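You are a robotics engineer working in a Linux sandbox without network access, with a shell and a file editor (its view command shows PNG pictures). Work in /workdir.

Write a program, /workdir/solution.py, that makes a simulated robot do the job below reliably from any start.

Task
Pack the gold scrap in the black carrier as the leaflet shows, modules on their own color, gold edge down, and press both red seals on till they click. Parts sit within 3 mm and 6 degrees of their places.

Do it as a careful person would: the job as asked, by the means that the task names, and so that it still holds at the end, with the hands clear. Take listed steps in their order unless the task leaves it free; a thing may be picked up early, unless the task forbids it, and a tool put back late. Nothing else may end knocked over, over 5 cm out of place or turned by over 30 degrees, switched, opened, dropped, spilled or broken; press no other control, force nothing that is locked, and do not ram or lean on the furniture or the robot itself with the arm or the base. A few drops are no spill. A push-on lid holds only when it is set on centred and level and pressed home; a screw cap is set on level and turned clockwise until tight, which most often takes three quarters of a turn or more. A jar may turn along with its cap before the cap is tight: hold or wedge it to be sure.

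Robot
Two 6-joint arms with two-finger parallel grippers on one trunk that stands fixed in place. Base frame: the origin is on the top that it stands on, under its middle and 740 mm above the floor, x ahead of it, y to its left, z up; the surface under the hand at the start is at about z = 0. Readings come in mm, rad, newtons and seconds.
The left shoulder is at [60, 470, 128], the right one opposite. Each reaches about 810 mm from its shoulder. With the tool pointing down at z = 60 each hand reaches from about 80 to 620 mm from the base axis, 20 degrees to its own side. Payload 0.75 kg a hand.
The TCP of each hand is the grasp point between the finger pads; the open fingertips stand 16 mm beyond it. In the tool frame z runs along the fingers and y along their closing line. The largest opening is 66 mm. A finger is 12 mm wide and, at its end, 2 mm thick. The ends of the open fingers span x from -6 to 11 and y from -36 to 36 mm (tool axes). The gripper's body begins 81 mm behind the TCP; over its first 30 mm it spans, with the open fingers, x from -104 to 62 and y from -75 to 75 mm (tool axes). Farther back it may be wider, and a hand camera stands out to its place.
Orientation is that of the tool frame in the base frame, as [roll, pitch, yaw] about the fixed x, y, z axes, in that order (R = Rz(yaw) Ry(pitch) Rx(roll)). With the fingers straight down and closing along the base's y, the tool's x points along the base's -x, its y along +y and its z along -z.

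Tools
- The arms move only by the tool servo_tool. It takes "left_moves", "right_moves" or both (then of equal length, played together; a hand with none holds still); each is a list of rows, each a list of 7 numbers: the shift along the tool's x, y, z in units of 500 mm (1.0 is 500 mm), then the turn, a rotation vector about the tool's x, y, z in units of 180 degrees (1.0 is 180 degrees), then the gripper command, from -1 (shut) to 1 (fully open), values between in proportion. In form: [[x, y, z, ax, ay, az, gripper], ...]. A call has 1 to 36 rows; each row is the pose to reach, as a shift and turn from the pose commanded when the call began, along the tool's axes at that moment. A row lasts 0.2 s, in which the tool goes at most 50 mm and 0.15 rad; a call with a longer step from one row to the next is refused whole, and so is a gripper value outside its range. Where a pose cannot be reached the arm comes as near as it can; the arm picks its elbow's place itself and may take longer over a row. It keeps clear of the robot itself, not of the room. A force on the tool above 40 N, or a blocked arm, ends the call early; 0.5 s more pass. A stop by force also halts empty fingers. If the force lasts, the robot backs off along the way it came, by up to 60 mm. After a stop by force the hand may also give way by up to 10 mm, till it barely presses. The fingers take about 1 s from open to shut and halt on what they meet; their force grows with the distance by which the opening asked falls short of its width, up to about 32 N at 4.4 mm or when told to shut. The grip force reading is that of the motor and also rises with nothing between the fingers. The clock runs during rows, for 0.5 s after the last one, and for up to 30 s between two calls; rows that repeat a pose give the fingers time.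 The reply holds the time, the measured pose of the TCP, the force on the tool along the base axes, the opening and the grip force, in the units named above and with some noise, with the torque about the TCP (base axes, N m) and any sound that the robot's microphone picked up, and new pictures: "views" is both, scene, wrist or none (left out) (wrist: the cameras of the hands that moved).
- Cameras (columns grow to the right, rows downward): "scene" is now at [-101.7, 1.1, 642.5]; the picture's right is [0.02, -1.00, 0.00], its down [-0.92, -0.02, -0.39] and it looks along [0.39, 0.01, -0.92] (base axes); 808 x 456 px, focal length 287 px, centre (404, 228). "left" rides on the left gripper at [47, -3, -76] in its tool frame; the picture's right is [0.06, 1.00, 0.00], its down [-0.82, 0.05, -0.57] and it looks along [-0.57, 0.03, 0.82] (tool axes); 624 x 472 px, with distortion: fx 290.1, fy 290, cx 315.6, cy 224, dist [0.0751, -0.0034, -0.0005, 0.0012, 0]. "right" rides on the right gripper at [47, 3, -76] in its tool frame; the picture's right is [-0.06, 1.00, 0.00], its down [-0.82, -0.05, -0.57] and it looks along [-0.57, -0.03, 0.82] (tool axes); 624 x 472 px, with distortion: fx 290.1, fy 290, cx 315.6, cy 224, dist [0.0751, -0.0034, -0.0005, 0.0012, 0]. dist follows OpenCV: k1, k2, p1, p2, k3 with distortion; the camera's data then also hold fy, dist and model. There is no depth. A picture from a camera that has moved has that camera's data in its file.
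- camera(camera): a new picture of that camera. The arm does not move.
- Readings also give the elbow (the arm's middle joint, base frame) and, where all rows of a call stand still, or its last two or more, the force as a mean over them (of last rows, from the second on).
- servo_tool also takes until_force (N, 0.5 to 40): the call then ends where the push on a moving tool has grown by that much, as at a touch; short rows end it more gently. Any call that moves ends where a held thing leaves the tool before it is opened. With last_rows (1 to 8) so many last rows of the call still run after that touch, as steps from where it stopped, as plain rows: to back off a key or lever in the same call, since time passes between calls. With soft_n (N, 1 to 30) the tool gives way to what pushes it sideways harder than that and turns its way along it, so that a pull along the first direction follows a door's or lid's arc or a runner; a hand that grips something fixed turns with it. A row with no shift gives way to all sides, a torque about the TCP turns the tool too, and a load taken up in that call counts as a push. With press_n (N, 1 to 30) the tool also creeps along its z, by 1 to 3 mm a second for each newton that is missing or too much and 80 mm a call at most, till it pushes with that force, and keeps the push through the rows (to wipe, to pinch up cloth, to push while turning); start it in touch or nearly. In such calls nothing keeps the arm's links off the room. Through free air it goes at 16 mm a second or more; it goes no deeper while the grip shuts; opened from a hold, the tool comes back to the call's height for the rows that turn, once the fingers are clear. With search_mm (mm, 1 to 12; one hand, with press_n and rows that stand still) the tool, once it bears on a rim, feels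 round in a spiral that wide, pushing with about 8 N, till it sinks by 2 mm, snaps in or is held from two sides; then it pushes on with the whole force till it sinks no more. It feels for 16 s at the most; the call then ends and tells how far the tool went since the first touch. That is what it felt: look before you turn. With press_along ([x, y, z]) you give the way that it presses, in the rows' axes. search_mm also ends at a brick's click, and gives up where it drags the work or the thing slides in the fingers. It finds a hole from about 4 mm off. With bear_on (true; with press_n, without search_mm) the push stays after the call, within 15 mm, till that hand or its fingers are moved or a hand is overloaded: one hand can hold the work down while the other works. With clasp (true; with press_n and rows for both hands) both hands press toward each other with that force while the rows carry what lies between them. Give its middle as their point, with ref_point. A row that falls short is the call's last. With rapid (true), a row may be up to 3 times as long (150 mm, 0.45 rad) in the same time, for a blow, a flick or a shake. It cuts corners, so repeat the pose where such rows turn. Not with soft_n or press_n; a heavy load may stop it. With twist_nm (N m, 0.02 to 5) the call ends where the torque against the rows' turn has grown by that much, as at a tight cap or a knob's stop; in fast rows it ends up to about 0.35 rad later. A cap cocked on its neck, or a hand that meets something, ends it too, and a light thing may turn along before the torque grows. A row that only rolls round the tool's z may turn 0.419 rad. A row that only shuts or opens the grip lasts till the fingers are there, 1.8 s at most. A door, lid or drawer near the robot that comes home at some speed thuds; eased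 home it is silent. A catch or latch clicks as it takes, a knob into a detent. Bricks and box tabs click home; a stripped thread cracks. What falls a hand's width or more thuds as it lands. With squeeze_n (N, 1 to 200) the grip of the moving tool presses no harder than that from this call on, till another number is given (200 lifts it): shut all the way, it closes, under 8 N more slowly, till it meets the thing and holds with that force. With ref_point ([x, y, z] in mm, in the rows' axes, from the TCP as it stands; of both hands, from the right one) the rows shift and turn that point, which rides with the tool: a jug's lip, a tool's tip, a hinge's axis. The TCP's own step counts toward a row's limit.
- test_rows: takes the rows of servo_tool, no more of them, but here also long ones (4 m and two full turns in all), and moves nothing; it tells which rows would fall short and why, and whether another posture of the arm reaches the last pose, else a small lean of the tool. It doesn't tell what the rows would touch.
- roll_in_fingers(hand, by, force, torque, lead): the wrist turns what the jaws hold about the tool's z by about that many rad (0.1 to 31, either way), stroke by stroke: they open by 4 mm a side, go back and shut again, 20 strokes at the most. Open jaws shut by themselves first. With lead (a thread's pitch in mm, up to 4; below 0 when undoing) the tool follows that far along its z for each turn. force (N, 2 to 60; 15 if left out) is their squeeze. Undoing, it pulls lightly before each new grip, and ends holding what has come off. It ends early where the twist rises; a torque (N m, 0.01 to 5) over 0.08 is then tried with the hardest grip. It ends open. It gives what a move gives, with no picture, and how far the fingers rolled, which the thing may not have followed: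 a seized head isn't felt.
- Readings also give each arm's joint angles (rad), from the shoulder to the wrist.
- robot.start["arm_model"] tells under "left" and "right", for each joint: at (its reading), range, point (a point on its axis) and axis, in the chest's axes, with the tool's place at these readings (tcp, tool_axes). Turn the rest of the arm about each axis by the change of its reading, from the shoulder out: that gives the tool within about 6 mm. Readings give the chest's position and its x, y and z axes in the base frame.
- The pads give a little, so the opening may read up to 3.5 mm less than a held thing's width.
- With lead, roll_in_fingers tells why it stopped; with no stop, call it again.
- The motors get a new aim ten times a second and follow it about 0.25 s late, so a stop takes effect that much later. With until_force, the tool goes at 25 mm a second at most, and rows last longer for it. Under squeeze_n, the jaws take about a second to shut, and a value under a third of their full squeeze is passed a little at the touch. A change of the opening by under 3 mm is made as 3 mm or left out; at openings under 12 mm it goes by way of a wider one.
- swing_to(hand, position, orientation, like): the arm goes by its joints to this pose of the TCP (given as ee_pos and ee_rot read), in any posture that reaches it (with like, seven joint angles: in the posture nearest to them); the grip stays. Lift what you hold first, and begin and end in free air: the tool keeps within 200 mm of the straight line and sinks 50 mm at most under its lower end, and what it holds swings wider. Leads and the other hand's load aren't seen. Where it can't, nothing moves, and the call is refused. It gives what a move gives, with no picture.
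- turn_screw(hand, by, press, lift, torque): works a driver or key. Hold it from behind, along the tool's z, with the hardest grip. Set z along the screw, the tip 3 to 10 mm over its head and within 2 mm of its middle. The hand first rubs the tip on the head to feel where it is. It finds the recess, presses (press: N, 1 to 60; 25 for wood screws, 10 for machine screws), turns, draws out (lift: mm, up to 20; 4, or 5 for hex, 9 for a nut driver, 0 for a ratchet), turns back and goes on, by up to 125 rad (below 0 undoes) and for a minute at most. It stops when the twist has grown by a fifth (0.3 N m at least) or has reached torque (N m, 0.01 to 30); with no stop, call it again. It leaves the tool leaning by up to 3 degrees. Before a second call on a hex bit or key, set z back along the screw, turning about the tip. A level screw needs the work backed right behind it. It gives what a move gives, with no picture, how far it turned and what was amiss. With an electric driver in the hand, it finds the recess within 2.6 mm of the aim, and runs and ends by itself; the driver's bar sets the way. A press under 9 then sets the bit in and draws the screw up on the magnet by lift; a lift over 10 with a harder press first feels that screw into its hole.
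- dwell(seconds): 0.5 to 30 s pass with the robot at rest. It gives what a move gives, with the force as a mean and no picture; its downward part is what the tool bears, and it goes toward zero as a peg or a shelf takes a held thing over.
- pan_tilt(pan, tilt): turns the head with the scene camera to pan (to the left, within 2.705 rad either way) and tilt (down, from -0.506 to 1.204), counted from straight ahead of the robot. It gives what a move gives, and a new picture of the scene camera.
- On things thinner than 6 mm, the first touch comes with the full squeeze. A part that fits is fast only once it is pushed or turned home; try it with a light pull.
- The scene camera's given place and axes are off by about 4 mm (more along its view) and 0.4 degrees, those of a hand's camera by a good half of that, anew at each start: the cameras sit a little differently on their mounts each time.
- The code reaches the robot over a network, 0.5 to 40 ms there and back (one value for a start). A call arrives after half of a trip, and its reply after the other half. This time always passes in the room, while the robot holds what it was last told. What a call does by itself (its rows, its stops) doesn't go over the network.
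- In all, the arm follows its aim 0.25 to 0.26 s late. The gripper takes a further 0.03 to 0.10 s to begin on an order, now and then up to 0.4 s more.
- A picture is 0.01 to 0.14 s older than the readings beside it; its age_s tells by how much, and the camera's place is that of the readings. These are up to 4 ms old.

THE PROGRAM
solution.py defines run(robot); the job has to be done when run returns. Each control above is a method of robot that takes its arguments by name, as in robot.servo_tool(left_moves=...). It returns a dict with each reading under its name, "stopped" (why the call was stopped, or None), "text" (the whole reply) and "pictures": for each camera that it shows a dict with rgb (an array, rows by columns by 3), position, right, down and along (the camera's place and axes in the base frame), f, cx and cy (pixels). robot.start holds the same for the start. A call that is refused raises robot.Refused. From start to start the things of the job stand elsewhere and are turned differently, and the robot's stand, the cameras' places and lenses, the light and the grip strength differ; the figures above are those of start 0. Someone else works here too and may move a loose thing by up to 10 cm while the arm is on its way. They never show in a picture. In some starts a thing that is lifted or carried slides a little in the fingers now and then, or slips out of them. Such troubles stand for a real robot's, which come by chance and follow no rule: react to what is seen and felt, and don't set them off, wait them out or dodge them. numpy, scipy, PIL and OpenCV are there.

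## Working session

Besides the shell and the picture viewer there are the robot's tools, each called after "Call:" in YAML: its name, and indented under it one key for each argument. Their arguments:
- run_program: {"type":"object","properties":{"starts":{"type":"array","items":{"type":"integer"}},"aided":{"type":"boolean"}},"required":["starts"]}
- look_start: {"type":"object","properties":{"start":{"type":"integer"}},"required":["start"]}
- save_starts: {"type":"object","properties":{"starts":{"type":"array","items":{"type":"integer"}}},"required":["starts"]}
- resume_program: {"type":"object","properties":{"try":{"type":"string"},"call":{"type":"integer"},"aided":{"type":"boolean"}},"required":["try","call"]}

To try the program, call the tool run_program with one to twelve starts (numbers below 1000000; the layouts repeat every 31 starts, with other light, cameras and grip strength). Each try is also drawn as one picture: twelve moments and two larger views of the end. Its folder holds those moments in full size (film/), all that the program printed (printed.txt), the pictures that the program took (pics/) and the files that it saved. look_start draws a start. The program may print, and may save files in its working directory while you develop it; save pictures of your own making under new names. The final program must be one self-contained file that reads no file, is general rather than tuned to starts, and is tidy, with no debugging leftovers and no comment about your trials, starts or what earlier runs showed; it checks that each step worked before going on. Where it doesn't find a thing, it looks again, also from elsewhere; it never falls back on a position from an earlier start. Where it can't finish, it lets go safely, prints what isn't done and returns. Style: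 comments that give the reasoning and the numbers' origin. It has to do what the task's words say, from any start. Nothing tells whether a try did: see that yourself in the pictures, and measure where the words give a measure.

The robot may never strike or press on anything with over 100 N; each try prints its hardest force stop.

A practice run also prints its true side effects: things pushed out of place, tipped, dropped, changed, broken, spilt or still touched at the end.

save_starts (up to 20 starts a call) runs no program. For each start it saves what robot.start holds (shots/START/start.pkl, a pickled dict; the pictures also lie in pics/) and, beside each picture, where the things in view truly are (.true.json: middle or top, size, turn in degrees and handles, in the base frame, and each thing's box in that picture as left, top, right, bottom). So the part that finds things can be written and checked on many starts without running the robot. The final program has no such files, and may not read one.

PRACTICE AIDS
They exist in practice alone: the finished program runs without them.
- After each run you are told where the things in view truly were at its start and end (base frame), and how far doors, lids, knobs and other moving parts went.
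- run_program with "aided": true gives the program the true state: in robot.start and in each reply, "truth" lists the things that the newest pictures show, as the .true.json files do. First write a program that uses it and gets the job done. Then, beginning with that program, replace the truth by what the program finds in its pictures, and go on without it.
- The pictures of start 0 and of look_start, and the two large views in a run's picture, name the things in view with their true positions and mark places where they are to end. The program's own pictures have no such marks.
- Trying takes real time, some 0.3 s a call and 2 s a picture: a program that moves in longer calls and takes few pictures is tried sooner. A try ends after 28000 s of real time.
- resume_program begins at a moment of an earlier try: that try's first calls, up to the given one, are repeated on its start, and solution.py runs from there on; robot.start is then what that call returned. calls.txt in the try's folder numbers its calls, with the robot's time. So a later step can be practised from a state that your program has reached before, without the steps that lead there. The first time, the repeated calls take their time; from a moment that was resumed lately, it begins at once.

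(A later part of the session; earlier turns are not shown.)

```bash
cd /workdir && cat src/s6_plan.py src/s7_job.py; cat dev/debug.py dev/lib.py dev/lg.sh dev/ov.py
```

```text
# ----------------------------------------------------------------------------
# Choosing arms and grasps
# ----------------------------------------------------------------------------
HOVER = 60.0                        # this far above a grasp or a seat, a load clears the carrier's posts
LEANS = np.arange(-40, 41, 10) * DEG


class Grasp:
    """A pinch: the tool's pose in the thing's frame, and the opening before and after."""

    def __init__(self, tips, facing, lean, width, opening, cost=0.0):
        # Leaning lowers one corner of the 10 mm wide tips, so they are raised by as much.
        self.T = shift(*tips) @ facing @ shift(z=-5 * abs(np.sin(lean))) @ turn(1, lean) @ shift(*-TIP)
        self.width, self.opening, self.cost = width, opening, cost + (lean / (25 * DEG)) ** 2
        self.places = True          # whether the hand camera sees enough of the thing to seat it


def grasps(kind):
    quarters = [turn(2, k * np.pi / 2) @ DOWN for k in range(4)]
    if kind in MODULES:
        # On the bare strip under the top edge, and off the middle: there the fingers miss the
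        # posts, and the camera can see the near end.  Neighbours stand 20 mm apart.
        found = []
        for x, facing, lean in itertools.product((-54, -44, -32, 32, 44, 54), quarters[::2], LEANS):
            grasp = Grasp((x, 0, MODULE_HEIGHT - 11), facing, lean, 1.3, 16, (abs(x) - 32) / 30)
            grasp.places = x * facing[0, 0] > 0
            found.append(grasp)
        return found
    if kind in CHIP_HALF:
        width = 2 * CHIP_HALF[kind]
        return [Grasp((0, 0, 1.2), facing, lean, width, width + 11) for facing in quarters for lean in LEANS]
    if kind == "seal":
        return [Grasp((0, 0, 5), turn(2, k * np.pi / 8) @ DOWN, lean, 2 * SEAL_RADIUS, 32)
                for k in range(16) for lean in LEANS]
    tips, width = {"bar": ((0, 0, 4), 15.8), "lid": ((0, 0, LID_TOP + 3), 18)}[kind]
    return [Grasp(tips, facing, lean, width, 34) for facing in quarters[::2] for lean in LEANS]


def turned_copies(kind, T):
    """All the poses in which a thing looks the same as in T."""
    count = min(16, 360 // SHAPES[kind].period)
    return [T @ turn(2, 2 * np.pi * k / count) for k in range(count)]


def reach_cost(arm, T):
    return max(strain(arm.joints(T)), strain(arm.joints(raised(T, HOVER))))


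def tightness(clearance):
    return np.inf if clearance < 0.3 else 3 * max(0, 1 - clearance / 6) ** 2


def cheapest(options, extra):
    """The best of (cost, ...) options once a slow extra cost is added; None if all are infinite."""
    best = (np.inf, None)
    for option in sorted(options, key=lambda option: option[0]):
        if option[0] >= best[0]:
            break
        cost = option[0] + extra(*option[1:])
        if cost < best[0]:
            best = (cost, *option[1:])
    return best if best[0] < np.inf else None


class Planner:
    """Ways to bring one thing from where it is to one of its goals."""

    def __init__(self, cell, thing):
        self.cell, self.thing, self.grasps = cell, thing, grasps(thing.kind)
        self.obstacles = cell.obstacles(without=[thing])

    def stances(self, arm, T, placing):
        """(cost, grasp) for each grasp with which the arm gets at the thing in pose T."""
        options = [(reach_cost(arm, T @ g.T), g) for g in self.grasps if g.places or not placing]
        return [(cost, g) for cost, g in options if cost < np.inf]

    def crowding(self, arm, tool, opening):
        return tightness(self.obstacles.clearance(arm.balls(arm.joints(tool), gripper_balls(opening))))

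    def direct(self, start, goals, arms=None):
        """(cost, arm, grasp, goal): one arm picks the thing up and sets it down."""
        options = [(cost + g.cost + reach_cost(arm, goal @ g.T) + 0.3 * arm.parked, arm, g, goal)
                   for arm in arms or self.cell.arms for cost, g in self.stances(arm, start, True) for goal in goals]
        picking = functools.lru_cache(None)(lambda arm, g: self.crowding(arm, start @ g.T, g.opening))
        return cheapest(options, lambda arm, g, goal: picking(arm, g) + self.crowding(arm, goal @ g.T, g.opening))

    def relay(self, start, goals):
        """(cost, arm, grasp, spot): set it down on a free spot from which the other arm can go on."""
        outline = self.thing.shape.surface(10)
        outline = np.c_[outline[:, :2], np.full(len(outline), 30), np.full(len(outline), 28)]
        low = outline - (0, 0, 27, 28)
        spots = [shift(x, y) @ turn(2, a) for x in range(100, 460, 20) for y in range(-160, 161, 20)
                 for a in (0, np.pi / 2)]
        spots = [T for T in spots if self.obstacles.clearance(moved_balls(T, outline)) > 0
                 and self.obstacles.clearance(moved_balls(T, low * (1.5, 1.5, 1, 1))) > 2]
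        spots.sort(key=lambda T: max(norm(T[:3, 3] - arm.shoulder) for arm in self.cell.arms))
        options = []
        for spot in spots[:24:3]:
            first = self.direct(start, turned_copies(self.thing.kind, spot))
            second = first and self.direct(spot, goals)
            if second:
                options.append((first[0] + second[0], *first[1:]))
        return min(options, key=lambda option: option[0], default=None)

    def handover(self, start, goals, held=None):
        """(cost, giver, grasp, meeting pose, taker's grasp): pass the thing from hand to hand."""
        options = []
        for giver in [self.thing.parent] if held else self.cell.arms:
            taker = self.cell.other(giver)
            gives = [(0, held)] if held else [(cost + g.cost + self.crowding(giver, start @ g.T, g.opening), g)
                                              for cost, g in self.stances(giver, start, False)]
            takes = [(cost + g.cost + self.crowding(taker, goal @ g.T, g.opening), g)
                     for goal in goals for cost, g in self.stances(taker, goal, True)]
            options += [(a + b, giver, give, take) for a, give in gives for b, take in takes]

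        def extra(giver, give, take):
            apart = ball_clearance(moved_balls(give.T, gripper_balls(give.opening)),
                                   moved_balls(take.T, gripper_balls(take.opening)))
            return np.inf if apart < 14 else (self.meeting(giver, give, take) or [np.inf])[0]
        best = cheapest(options, extra)
        return best and (*best[:3], self.meeting(*best[1:])[1], best[3])

    @functools.lru_cache(None)
    def meeting(self, giver, give, take):
        """(cost, pose of the thing) at which both hands can hold it at ease, low over the table."""
        taker, options = self.cell.other(giver), []
        up = -unit(give.T[:3, 2] + take.T[:3, 2])
        level = pose(Rotation.align_vectors([[0, 0, 1]], [up])[0].as_matrix())
        for x, y, heading in itertools.product((190, 250, 310), (-60, 0, 60), np.arange(0, 360, 20) * DEG):
            T = shift(x, y, 85) @ turn(2, heading) @ level
            options.append((strain(giver.joints(raised(T @ give.T, 30))) + strain(taker.joints(raised(T @ take.T, 50))), T))

        def extra(T):
            a, b = (arm.balls(arm.joints(T @ g.T), gripper_balls(g.opening)) for arm, g in ((giver, give), (taker, take)))
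            return 0 if min(ball_clearance(a, b), self.obstacles.clearance(np.vstack([a, b]))) >= 14 else np.inf
        return cheapest(options, extra)


# ----------------------------------------------------------------------------
# The job
# ----------------------------------------------------------------------------
# The leaflet's steps: what goes where, in the carrier's frame.
STEPS = ([(MODULES[i // 3], shift(x, 0, FLOOR) @ turn(2, np.pi / 2)) for i, x in enumerate(SLOT_X)]
         + [(kind, shift(PAD_X[kind], y, PAD_TOP)) for kind in PAD_X for y in (-PAD_Y, PAD_Y)]
         + [("bar", shift(BAR_X, 0, FLOOR + MODULE_HEIGHT)), ("lid", shift(z=FLOOR))]
         + [("seal", shift(x, 0, FLOOR + TAB_TOP)) for x in (-STUD_X, STUD_X)])
# For each kind: how far above its seat it first meets the carrier, and how exactly it must be aimed there.
ENTRY = {"green module": (SLOT_TOP - FLOOR, 1.0), "blue module": (SLOT_TOP - FLOOR, 1.0),
         "large chip": (GUIDE_TOP - PAD_TOP - PINS, 0.55), "small chip": (GUIDE_TOP - PAD_TOP - PINS, 0.55),
         "bar": (POST_TOP - FLOOR - MODULE_HEIGHT, 0.8), "lid": (STUD_TOP - FLOOR, 1.3),
         "seal": (STUD_TOP - FLOOR - TAB_TOP, 0.7)}
SLIDING = np.array([1.0, 0.05, 1.0, 0.002, 0.02, 0.002])    # what a load may do in the fingers unseen
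JOSTLED = np.array([2, 2, 0, 0, 0, 0.012])                  # the carrier is loose and yields to any push


def footprint(thing):
    x, y, z, half_x, half_y, half_z = thing.shape.boxes[0]
    if thing.kind == "seal":
        half_x = half_y = 0
    return np.c_[rectangle(x, y, half_x, half_y), np.full(4, z - half_z)]


class Packer:
    def __init__(self, robot):
        self.robot, self.cell = robot, Cell(robot)
        self.kalman = self.cell.kalman

    # -- exact positioning ----------------------------------------------------
    def home_in(self, arm, target, points, tolerance, observe, away=UP):
        """Approach again and again until these tool points are within tolerance of their place."""
        def miss():
            off = apply(arm.world(), points) - apply(target(), points)
            along = off @ away
            return max(norm(off - np.outer(along, away)).max(), abs(along).max() / 2)

        for attempt in range(12):
            arm.approach(target(), away, 1 / (1 + min(attempt, 3) / 2))
            allowed = tolerance * (1 + max(0, attempt - 3) / 8)
            if attempt == 0 or miss() < allowed:    # the readings alone show when to go round again
                observe()
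                if miss() < allowed:
                    return
        raise Trouble(f"the {arm.side} hand does not settle where it should")

    def sight(self, arm, thing):
        if not self.cell.track(self.cell.look(arm), thing, enough=0.35):
            raise Trouble(f"the {thing.kind} is not where it was")

    def check_load(self, arm, view):
        self.kalman.loosen(arm.held.block, SLIDING)
        self.cell.track(view, arm.held, enough=0.3)

    # -- taking and leaving ---------------------------------------------------
    def take(self, arm, thing, grasp, away=UP):
        """From a first look at a distance to closed fingers."""
        def target(height):
            return shift(*(height * away)) @ thing.world() @ grasp.T

        arm.opening = OPEN
        self.cell.travel(arm, target(HOVER))
        self.sight(arm, thing)
        arm.grip(grasp.opening)
        tips = TIP + np.array([[0, -1, 0], [0, 1, 0]]) * grasp.opening / 2
        self.home_in(arm, lambda: target(6), tips, 1.8, lambda: None, away)
        arm.follow(arm.glide(target(6), target(0)))
        in_hand = gap(inv(arm.world()) @ thing.world(), inv(grasp.T))
        arm.grip(0)
        if not grasp.width - 5 < arm.width < grasp.width + 3:      # the pads give by up to 3.5 mm
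            arm.grip(grasp.opening)
            raise Trouble(f"the fingers missed the {thing.kind}")
        # Closing centres the thing and squares it to the pads; the rest stays as it was.
        thing.put(nudged(inv(grasp.T), in_hand * [1, 0, 1, 0, 1, 0]), IN_GRIP, arm)
        arm.held, arm.grasp = thing, grasp

    def pick(self, arm, thing, grasp):
        self.cell.park(self.cell.other(arm))
        self.take(arm, thing, grasp)
        self.back_off(arm)
        self.check_load(arm, self.cell.look(arm))

    def back_off(self, arm, away=UP):
        start = arm.world()
        arm.follow(arm.glide(start, shift(*(HOVER * away)) @ start, 10))

    def release(self, arm, parent=None):
        thing = arm.held
        T = thing.world()
        arm.grip(arm.grasp.opening)
        arm.held = None
        thing.put(T if parent is None else inv(parent.world()) @ T, PROPPED / 3, parent)
        self.back_off(arm)
        arm.grip(OPEN)

    def set_down(self, arm, spot):
        """Leave the load on a free spot of the table."""
        thing = arm.held
        self.cell.travel(arm, raised(spot @ inv(thing.local()), HOVER))
        self.check_load(arm, self.cell.look(arm))
        T = spot @ inv(thing.local())
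        self.home_in(arm, lambda: raised(T, 6), apply(thing.local(), footprint(thing)), 2.5, lambda: None)
        arm.follow(arm.glide(raised(T, 6), T))
        self.release(arm)
        thing.put(spot, RESTING)
        self.sight(arm, thing)

    def hand_over(self, giver, meeting, grasp):
        thing, taker, given = giver.held, self.cell.other(giver), giver.grasp
        self.cell.travel(giver, meeting @ inv(thing.local()))
        self.check_load(giver, self.cell.look(giver))
        self.take(taker, thing, grasp, -(thing.world() @ grasp.T)[:3, 2])
        giver.held = None
        giver.grip(given.opening)
        self.back_off(giver, -giver.world()[:3, 2])
        giver.opening = OPEN
        self.cell.park(giver)
        self.check_load(taker, self.cell.look(taker))

    # -- seating --------------------------------------------------------------
    def line_up(self, arm, place):
        """Hold the load just above its entry; place is its pose there, in the carrier's frame."""
        thing, carrier = arm.held, self.cell.carrier

        def target():
            return carrier.world() @ place @ inv(thing.local())

        def observe():
            view = self.cell.look(arm)
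            self.check_load(arm, view)
            if not self.cell.track(view, carrier):
                raise Trouble("the carrier is not where it was")

        self.cell.travel(arm, raised(target(), 42))
        observe()
        self.home_in(arm, target, apply(thing.local(), footprint(thing)), ENTRY[thing.kind][1], observe)

    def lower(self, arm, *places):
        """Move the load through these poses in the carrier's frame; how far it stays above the last."""
        tools = [self.cell.carrier.world() @ place @ inv(arm.held.local()) for place in places]
        arm.follow([q for a, b in zip(tools, tools[1:]) for q in arm.glide(a, b)])
        return apply(arm.world(), TIP)[2] - apply(tools[-1], TIP)[2]

    def insert_module(self, arm, seat):
        """The slot's end walls have no lead-in: dip the near end in short of its wall, slide it up to it."""
        end = np.sign(arm.grasp.T[0, 3])
        corner = np.array([end * MODULE_HALF, 0, 0])

        def dipped(short, height):
            return seat @ shift(-end * short, 0, height) @ shift(*corner) @ turn(1, end * 2.5 * DEG) @ shift(*-corner)

        depth = ENTRY[arm.held.kind][0]
        self.line_up(arm, dipped(2.0, depth + 1.5))
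        self.lower(arm, dipped(2.0, depth + 1.5), dipped(2.0, depth - 3.5))
        short = 2.0
        for _ in range(4):
            now = -end * (apply(inv(self.cell.carrier.world() @ seat) @ arm.held.world(), corner) - corner)[0]
            if now < 0:
                break
            self.lower(arm, dipped(short, depth - 3.5), dipped(short - now - 1, depth - 3.5))
            short -= now + 1
        return self.lower(arm, dipped(short, depth - 3.5), seat @ shift(-end * short, 0, 2))

    def insert(self, arm, seat):
        thing = arm.held
        if thing.kind in MODULES:
            left = self.insert_module(arm, seat)
        else:
            entry = raised(seat, ENTRY[thing.kind][0] + 1.3)
            self.line_up(arm, entry)
            left = self.lower(arm, entry, seat)
        if thing.kind == "seal":
            arm.send([arm.aim] * 10, press_n=28, press_along=(arm.world()[:3, :3].T @ -UP).tolist())
        self.release(arm, self.cell.carrier)
        self.kalman.loosen(self.cell.carrier.block, JOSTLED)
        thing.put(seat, PROPPED / 3, self.cell.carrier)
        view = self.cell.look(arm)
        self.cell.track(view, self.cell.carrier)
        self.cell.track(view, thing)

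    # -- the steps ------------------------------------------------------------
    def pack(self, kind, seat):
        cell = self.cell
        goal = cell.carrier.world() @ seat
        thing = min((t for t in cell.all(kind) if t.seat is None), key=lambda t: norm(gap(t.world(), goal)[:2]))
        for _ in range(3):
            planner, start = Planner(cell, thing), thing.world()
            goals = turned_copies(kind, cell.carrier.world() @ seat)
            direct = planner.direct(start, goals)
            detour = None
            if not direct or direct[0] > 7:
                detour = (planner.handover if kind in MODULES else planner.relay)(start, goals)
            if detour and (not direct or detour[0] + 5 < direct[0]):
                _, arm, grasp, place, *taken = detour
                self.pick(arm, thing, grasp)
                if not taken:
                    self.set_down(arm, place)
                    continue
                self.hand_over(arm, place, *taken)
                arm = cell.other(arm)
            elif direct:
                _, arm, grasp, _ = direct
                self.pick(arm, thing, grasp)
            else:
                raise Trouble(f"no hand can bring the {kind} to its place")
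            planner = Planner(cell, thing)
            seats = turned_copies(kind, seat)
            seat = min(seats, key=lambda s: reach_cost(arm, cell.carrier.world() @ s @ arm.grasp.T)
                       + planner.crowding(arm, cell.carrier.world() @ s @ arm.grasp.T, arm.grasp.opening))
            self.insert(arm, seat)
            thing.seat = seat
            return

    def work(self):
        self.cell.survey()
        for kind, seat in STEPS:
            self.pack(kind, seat)
        for arm in self.cell.arms:
            self.cell.park(arm)


def run(robot):
    Packer(robot).work()


# ============================ development only ===============================
import pickle, time, traceback, os
np.set_printoptions(suppress=True, precision=2, linewidth=220)
_LOG = open('log.txt', 'w'); _D = dict(cell=None, n=0, calls=0, t=0.0, truth=None, depth=0)
def L(*a): print(f"{_D['t']:6.1f} #{_D['calls']}", *a, file=_LOG, flush=True)
class _Rob:
    def __init__(s, r): s._r = r; s.start = r.start; s.Refused = r.Refused
    def __getattr__(s, name):
        f = getattr(s._r, name)
        def g(**kw):
            try: r = f(**kw)
            except Exception as e: L('   !!', name, 'refused', e); raise
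            _D['calls'] += 1; _D['t'] = r.get('time', _D['t'])
            if r.get('pictures'): _D['truth'] = r.get('truth'); _D['pic'] = list(r['pictures'].values())[0]
            odd = [l for l in r['text'].split('\n') if l and not l.startswith(('left_', 'right_', 'chest', 'head', 'time', 'truth', 'left joints allow', 'right joints allow'))]
            if name not in ('camera', 'pan_tilt') and (odd or r['stopped']): L('   !!', name, r['stopped'], odd)
            return r
        return g
class _P(pickle.Pickler):
    def persistent_id(s, o):
        if isinstance(o, _Rob): return 'robot'
        if isinstance(o, Shape): return 'shape ' + next((k for k, v in SHAPES.items() if v is o), '')
        if isinstance(o, type) and o.__module__ == __name__: return 'class ' + o.__name__
def _name(t): return f"{t.kind}{[u for u in _D['cell'].things if u.kind == t.kind].index(t) if t in _D['cell'].things else '?'}"
def _fmt(T):
    return f"{T[:3, 3].round(1)} yaw {np.degrees(np.arctan2(T[1, 0], T[0, 0])):.1f} tilt {np.degrees(np.arccos(np.clip(T[2, 2], -1, 1))):.1f}"
_NM = {'carrier': 'shipping carrier', 'green module': 'memory module', 'blue module': 'memory module', 'large chip': 'large ceramic chip', 'small chip': 'small ceramic chip', 'bar': 'keeper bar', 'lid': 'carrier lid', 'seal': 'press seal'}
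_H = {'carrier': 26, 'green module': 15, 'blue module': 15, 'large chip': 4, 'small chip': 4, 'bar': 7.8, 'lid': 37, 'seal': 8.3}
def _truth(t):
    tr = _D['truth']
    if not tr or t.kind not in _NM: return ''
    tr = [o for o in (tr if isinstance(tr, list) else tr['things']) if o['name'] == _NM[t.kind]]
    if not tr: return ''
    c = apply(t.world(), [0, 0, _H[t.kind]]); o = min(tr, key=lambda o: norm(c - o['centre']))
    return f"ERR {(c - o['centre']).round(1)} true yaw {o['yaw']} tilt {o['tilt']}"
def _overlay(view, extra=()):
    im = (255 * (view.rgb[:, :, ::-1] / 255.) ** 0.65).astype('uint8').copy(); ts = _D['cell'].things + [t for t in extra if t not in _D['cell'].things]
    for t in ts:
        rows, uv, n = view.outline(t.shape, inv(view.world()) @ t.world(), [(inv(view.world()) @ o.world(), o.shape.boxes) for o in ts if o is not t])
        for u in uv: im[int(round(u[1])), int(round(u[0]))] = (0, 255, 255)
    cv2.imwrite(f"ov{view.n:03d}.jpg", im, [cv2.IMWRITE_JPEG_QUALITY, 93])
def _wrap(cls, name, before=None, after=None):
    f = getattr(cls, name)
    def g(s, *a, **k):
        if before: before(s, *a, **k)
        r = f(s, *a, **k)
        if after: after(r, s, *a, **k)
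        return r
    setattr(cls, name, g)
def _snap(view, cell, arm=None, **k):
    _D['n'] += 1; view.n = _D['n']; side = arm.side if isinstance(arm, Arm) else 'scene'
    keep = [a.reply for a in cell.arms]
    for a in cell.arms: a.reply = None
    pic = dict(_D['pic']); pic['rgb'] = cv2.imencode('.png', pic['rgb'])[1]
    with open(f"st{view.n:03d}.pkl", 'wb') as f: _P(f).dump(dict(cell=cell, side=side, pic=pic, truth=_D['truth'], call=_D['calls']))
    for a, r in zip(cell.arms, keep): a.reply = r
    L(f"  look {view.n} {side}"); _overlay(view)
_wrap(Cell, 'look', after=_snap); _wrap(Cell, 'overview', after=_snap)
_wrap(Cell, '__init__', before=lambda s, r: _D.update(cell=s))
_FITS = []
_wrap(Fit, '__init__', after=lambda r, s, *a, **k: _FITS.append(f"{s.hits}/{s.expected}s{s.surprise:.1f}"))
def _tr(r, cell, view, t, *a, **k):
    L(f"   {'ok  ' if r else 'FAIL'} {_name(t)} {' '.join(_FITS[-4:])} {_fmt(t.world())}", f"nudge {cell.kalman.x[t.block] * [1, 1, 1, 57.3, 57.3, 57.3]}" if t.parent is not None else '', _truth(t)); _overlay(view, [t])
for n in ('track', 'detect'): _wrap(Cell, n, before=lambda *a, **k: _FITS.clear(), after=_tr)
def _ap(r, arm, T, *a, **k): L(f"  approach {arm.side[0]} miss {gap(arm.world(), T) * [1, 1, 1, 1e3, 1e3, 1e3]} lead {(arm.lead * 1e3).round(0)} q2 {arm.q[2]:.2f}")
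_wrap(Arm, 'approach', after=_ap)
_wrap(Arm, 'grip', after=lambda r, arm, o: L(f"  grip {arm.side[0]} {o:.0f} -> {arm.width} F {arm.reply[arm.side + '_grasp_force']}"))
def _lo(r, s, arm, *p):
    L(f"  lower left {r:.1f} off {gap(inv(s.cell.carrier.world()) @ arm.held.world(), p[-1]) * [1, 1, 1, 1e3, 1e3, 1e3]} F {arm.reply[arm.side + '_force']} w {arm.width}")
_wrap(Packer, 'lower', after=_lo)
def _arg(a):
    if isinstance(a, Arm): return a.side
    if isinstance(a, Thing): return _name(a)
    if isinstance(a, Grasp): return f"G({apply(a.T, TIP).round(0)} z {a.T[:3, 2]} x {a.T[:3, 0]})"
    if isinstance(a, np.ndarray) and a.shape == (4, 4): return _fmt(a)
    return str(a)[:60]
for cls, names in ((Packer, 'pack take set_down hand_over insert release recover settle nudge press'), (Cell, 'park find hunt calibrate')):
    for n in names.split():
        if hasattr(cls, n): _wrap(cls, n, before=lambda s, *a, n=n, **k: None if n == 'park' and a[0].parked else L(n.upper() if n == 'pack' else n, *map(_arg, a)))
_wrap(Trouble, '__init__', before=lambda s, *a: L('TROUBLE', *a))
_run = run
def run(robot):
    t0 = time.time()
    try: _run(_Rob(robot))
    except Exception: traceback.print_exc(limit=-4); L(traceback.format_exc())
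    L('END real', round(time.time() - t0), 'cpu', round(time.process_time()), [(a.side, (a.kalman.x[a.offsets] * 1e3).round(0), a.kalman.x[a.mount_error]) for a in _D['cell'].arms])
"""loads the src parts as one module S, plus truth and drawing helpers"""
import glob,types,json,pickle,sys,time,numpy as np,cv2
sys.path.insert(0,'/workdir/dev')
from vw import *
np.set_printoptions(suppress=True,precision=2,linewidth=200)
S=types.ModuleType('S'); sys.modules['S']=S
for f in sorted(glob.glob('/workdir/src/s[0-9]*.py')): exec(compile(open(f).read(),f,'exec'),S.__dict__)
NAMES={'shipping carrier':'carrier','memory module':'module','large ceramic chip':'large chip','small ceramic chip':'small chip','keeper bar':'bar','carrier lid':'lid','press seal':'seal','packing leaflet':'leaflet'}
def shot(s):
    return pickle.load(open(f'/workdir/shots/{s}/start.pkl','rb')),json.load(open(f'/workdir/shots/{s}/pics/000_scene.true.json'))['things']
def campose(p):
    return S.pose(S.Rotation.from_matrix(np.array([p['right'],p['down'],p['along']]).T).as_matrix(),p['position'])
def yaw(T): return np.degrees(np.arctan2(T[1,0],T[0,0]))
def overlay(view,things,k=1,g=0.7,col=(0,255,255)):
    im=cv2.resize(gam(np.ascontiguousarray(view.rgb[:,:,::-1]),g),None,fx=k,fy=k,interpolation=cv2.INTER_CUBIC)
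    for t in things:
        X=S.inv(view.world())@t.world()
        rows,uv,n=view.outline(t.shape,X,[(S.inv(view.world())@o.world(),o.shape.boxes) for o in things if o is not t],masked=t.kind!='fingers')
        for u in uv: cv2.circle(im,tuple(int(round(c)) for c in (u+.5)*k-.5),0 if k<2 else 1,col,-1)
    return im
class _U(pickle.Unpickler):
    def persistent_load(s,p):
        if p=='robot': return None
        k,n=p.split(' ',1)
        return getattr(S,n) if k=='class' else S.SHAPES.get(n)
def restore(run,n):
    """cell, view (as Cell.look/overview would give it), record"""
    d=_U(open(glob.glob(f'/workdir/runs/{run}*')[0]+f'/st{n:03d}.pkl','rb')).load(); c=d['cell']; p=d['pic']; p['rgb']=cv2.imdecode(p['rgb'],1)
    if d['side']=='scene':
        C=S.camera_pose(p); v=S.View(p,lambda x=None:C@S.nudged(S.EYE,(c.kalman.x if x is None else x)[c.head_error]),c.head_error)
    else:
        a=d['arm']=c.arms[d['side']=='right']
        v=S.View(p,lambda x=None:a.world(x)@a.camera_mount(x),np.r_[a.unknowns(),a.mount_error]); v.mask_fingers(a.camera_mount(),max(a.width,0))
    return c,v,d
def fmt(T): return f"{T[:3,3].round(1)} yaw {yaw(T):.1f} tilt {np.degrees(np.arccos(np.clip(T[2,2],-1,1))):.1f}"
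#!/bin/sh
# lg.sh run from to : compact log
f=$(ls -d /workdir/runs/$1* | head -1)/log.txt
awk -v a=${2:-0} -v b=${3:-99999} '$1+0>=a && $1+0<=b && $2 ~ /^#/' $f | sed -E 's/^ *([0-9]+)\.[0-9] #[0-9]+ +/\1 /; s/\[ +/[/g; s/ +/ /g; s/\. / /g; s/ \]/]/g; s/ module/M/g; s/ chip/C/g; s/ tilt 0.0//; s/true yaw/ty/; s/-0 /0 /g' | cut -c1-${W:-190}
"""ov.py run n n n ... [c=cols] [k=scale] : overlays side by side (wrist pictures turned upright)"""
import sys,glob; from vw import *
a=[x for x in sys.argv[2:] if '=' not in x]; o=dict(x.split('=') for x in sys.argv[2:] if '=' in x)
ims=[]
for n in a:
    run,n=n.split(':') if ':' in n else (sys.argv[1],n)
    im=cv2.imread(glob.glob(f'/workdir/runs/{run}*')[0]+f'/ov{int(n):03d}.jpg')
    if 'crop' in o: u0,v0,u1,v1=map(int,o['crop'].split(',')); im=im[v0:v1,u0:u1]
    k=float(o.get('k',1)); im=cv2.resize(im,None,fx=k,fy=k,interpolation=cv2.INTER_AREA if k<1 else cv2.INTER_CUBIC)
    cv2.putText(im,n,(4,16),0,.55,(255,255,255),2); ims.append(im)
cv2.imwrite('/workdir/v/a.png',grid(ims,int(o.get('c',min(3,len(ims))))))
```

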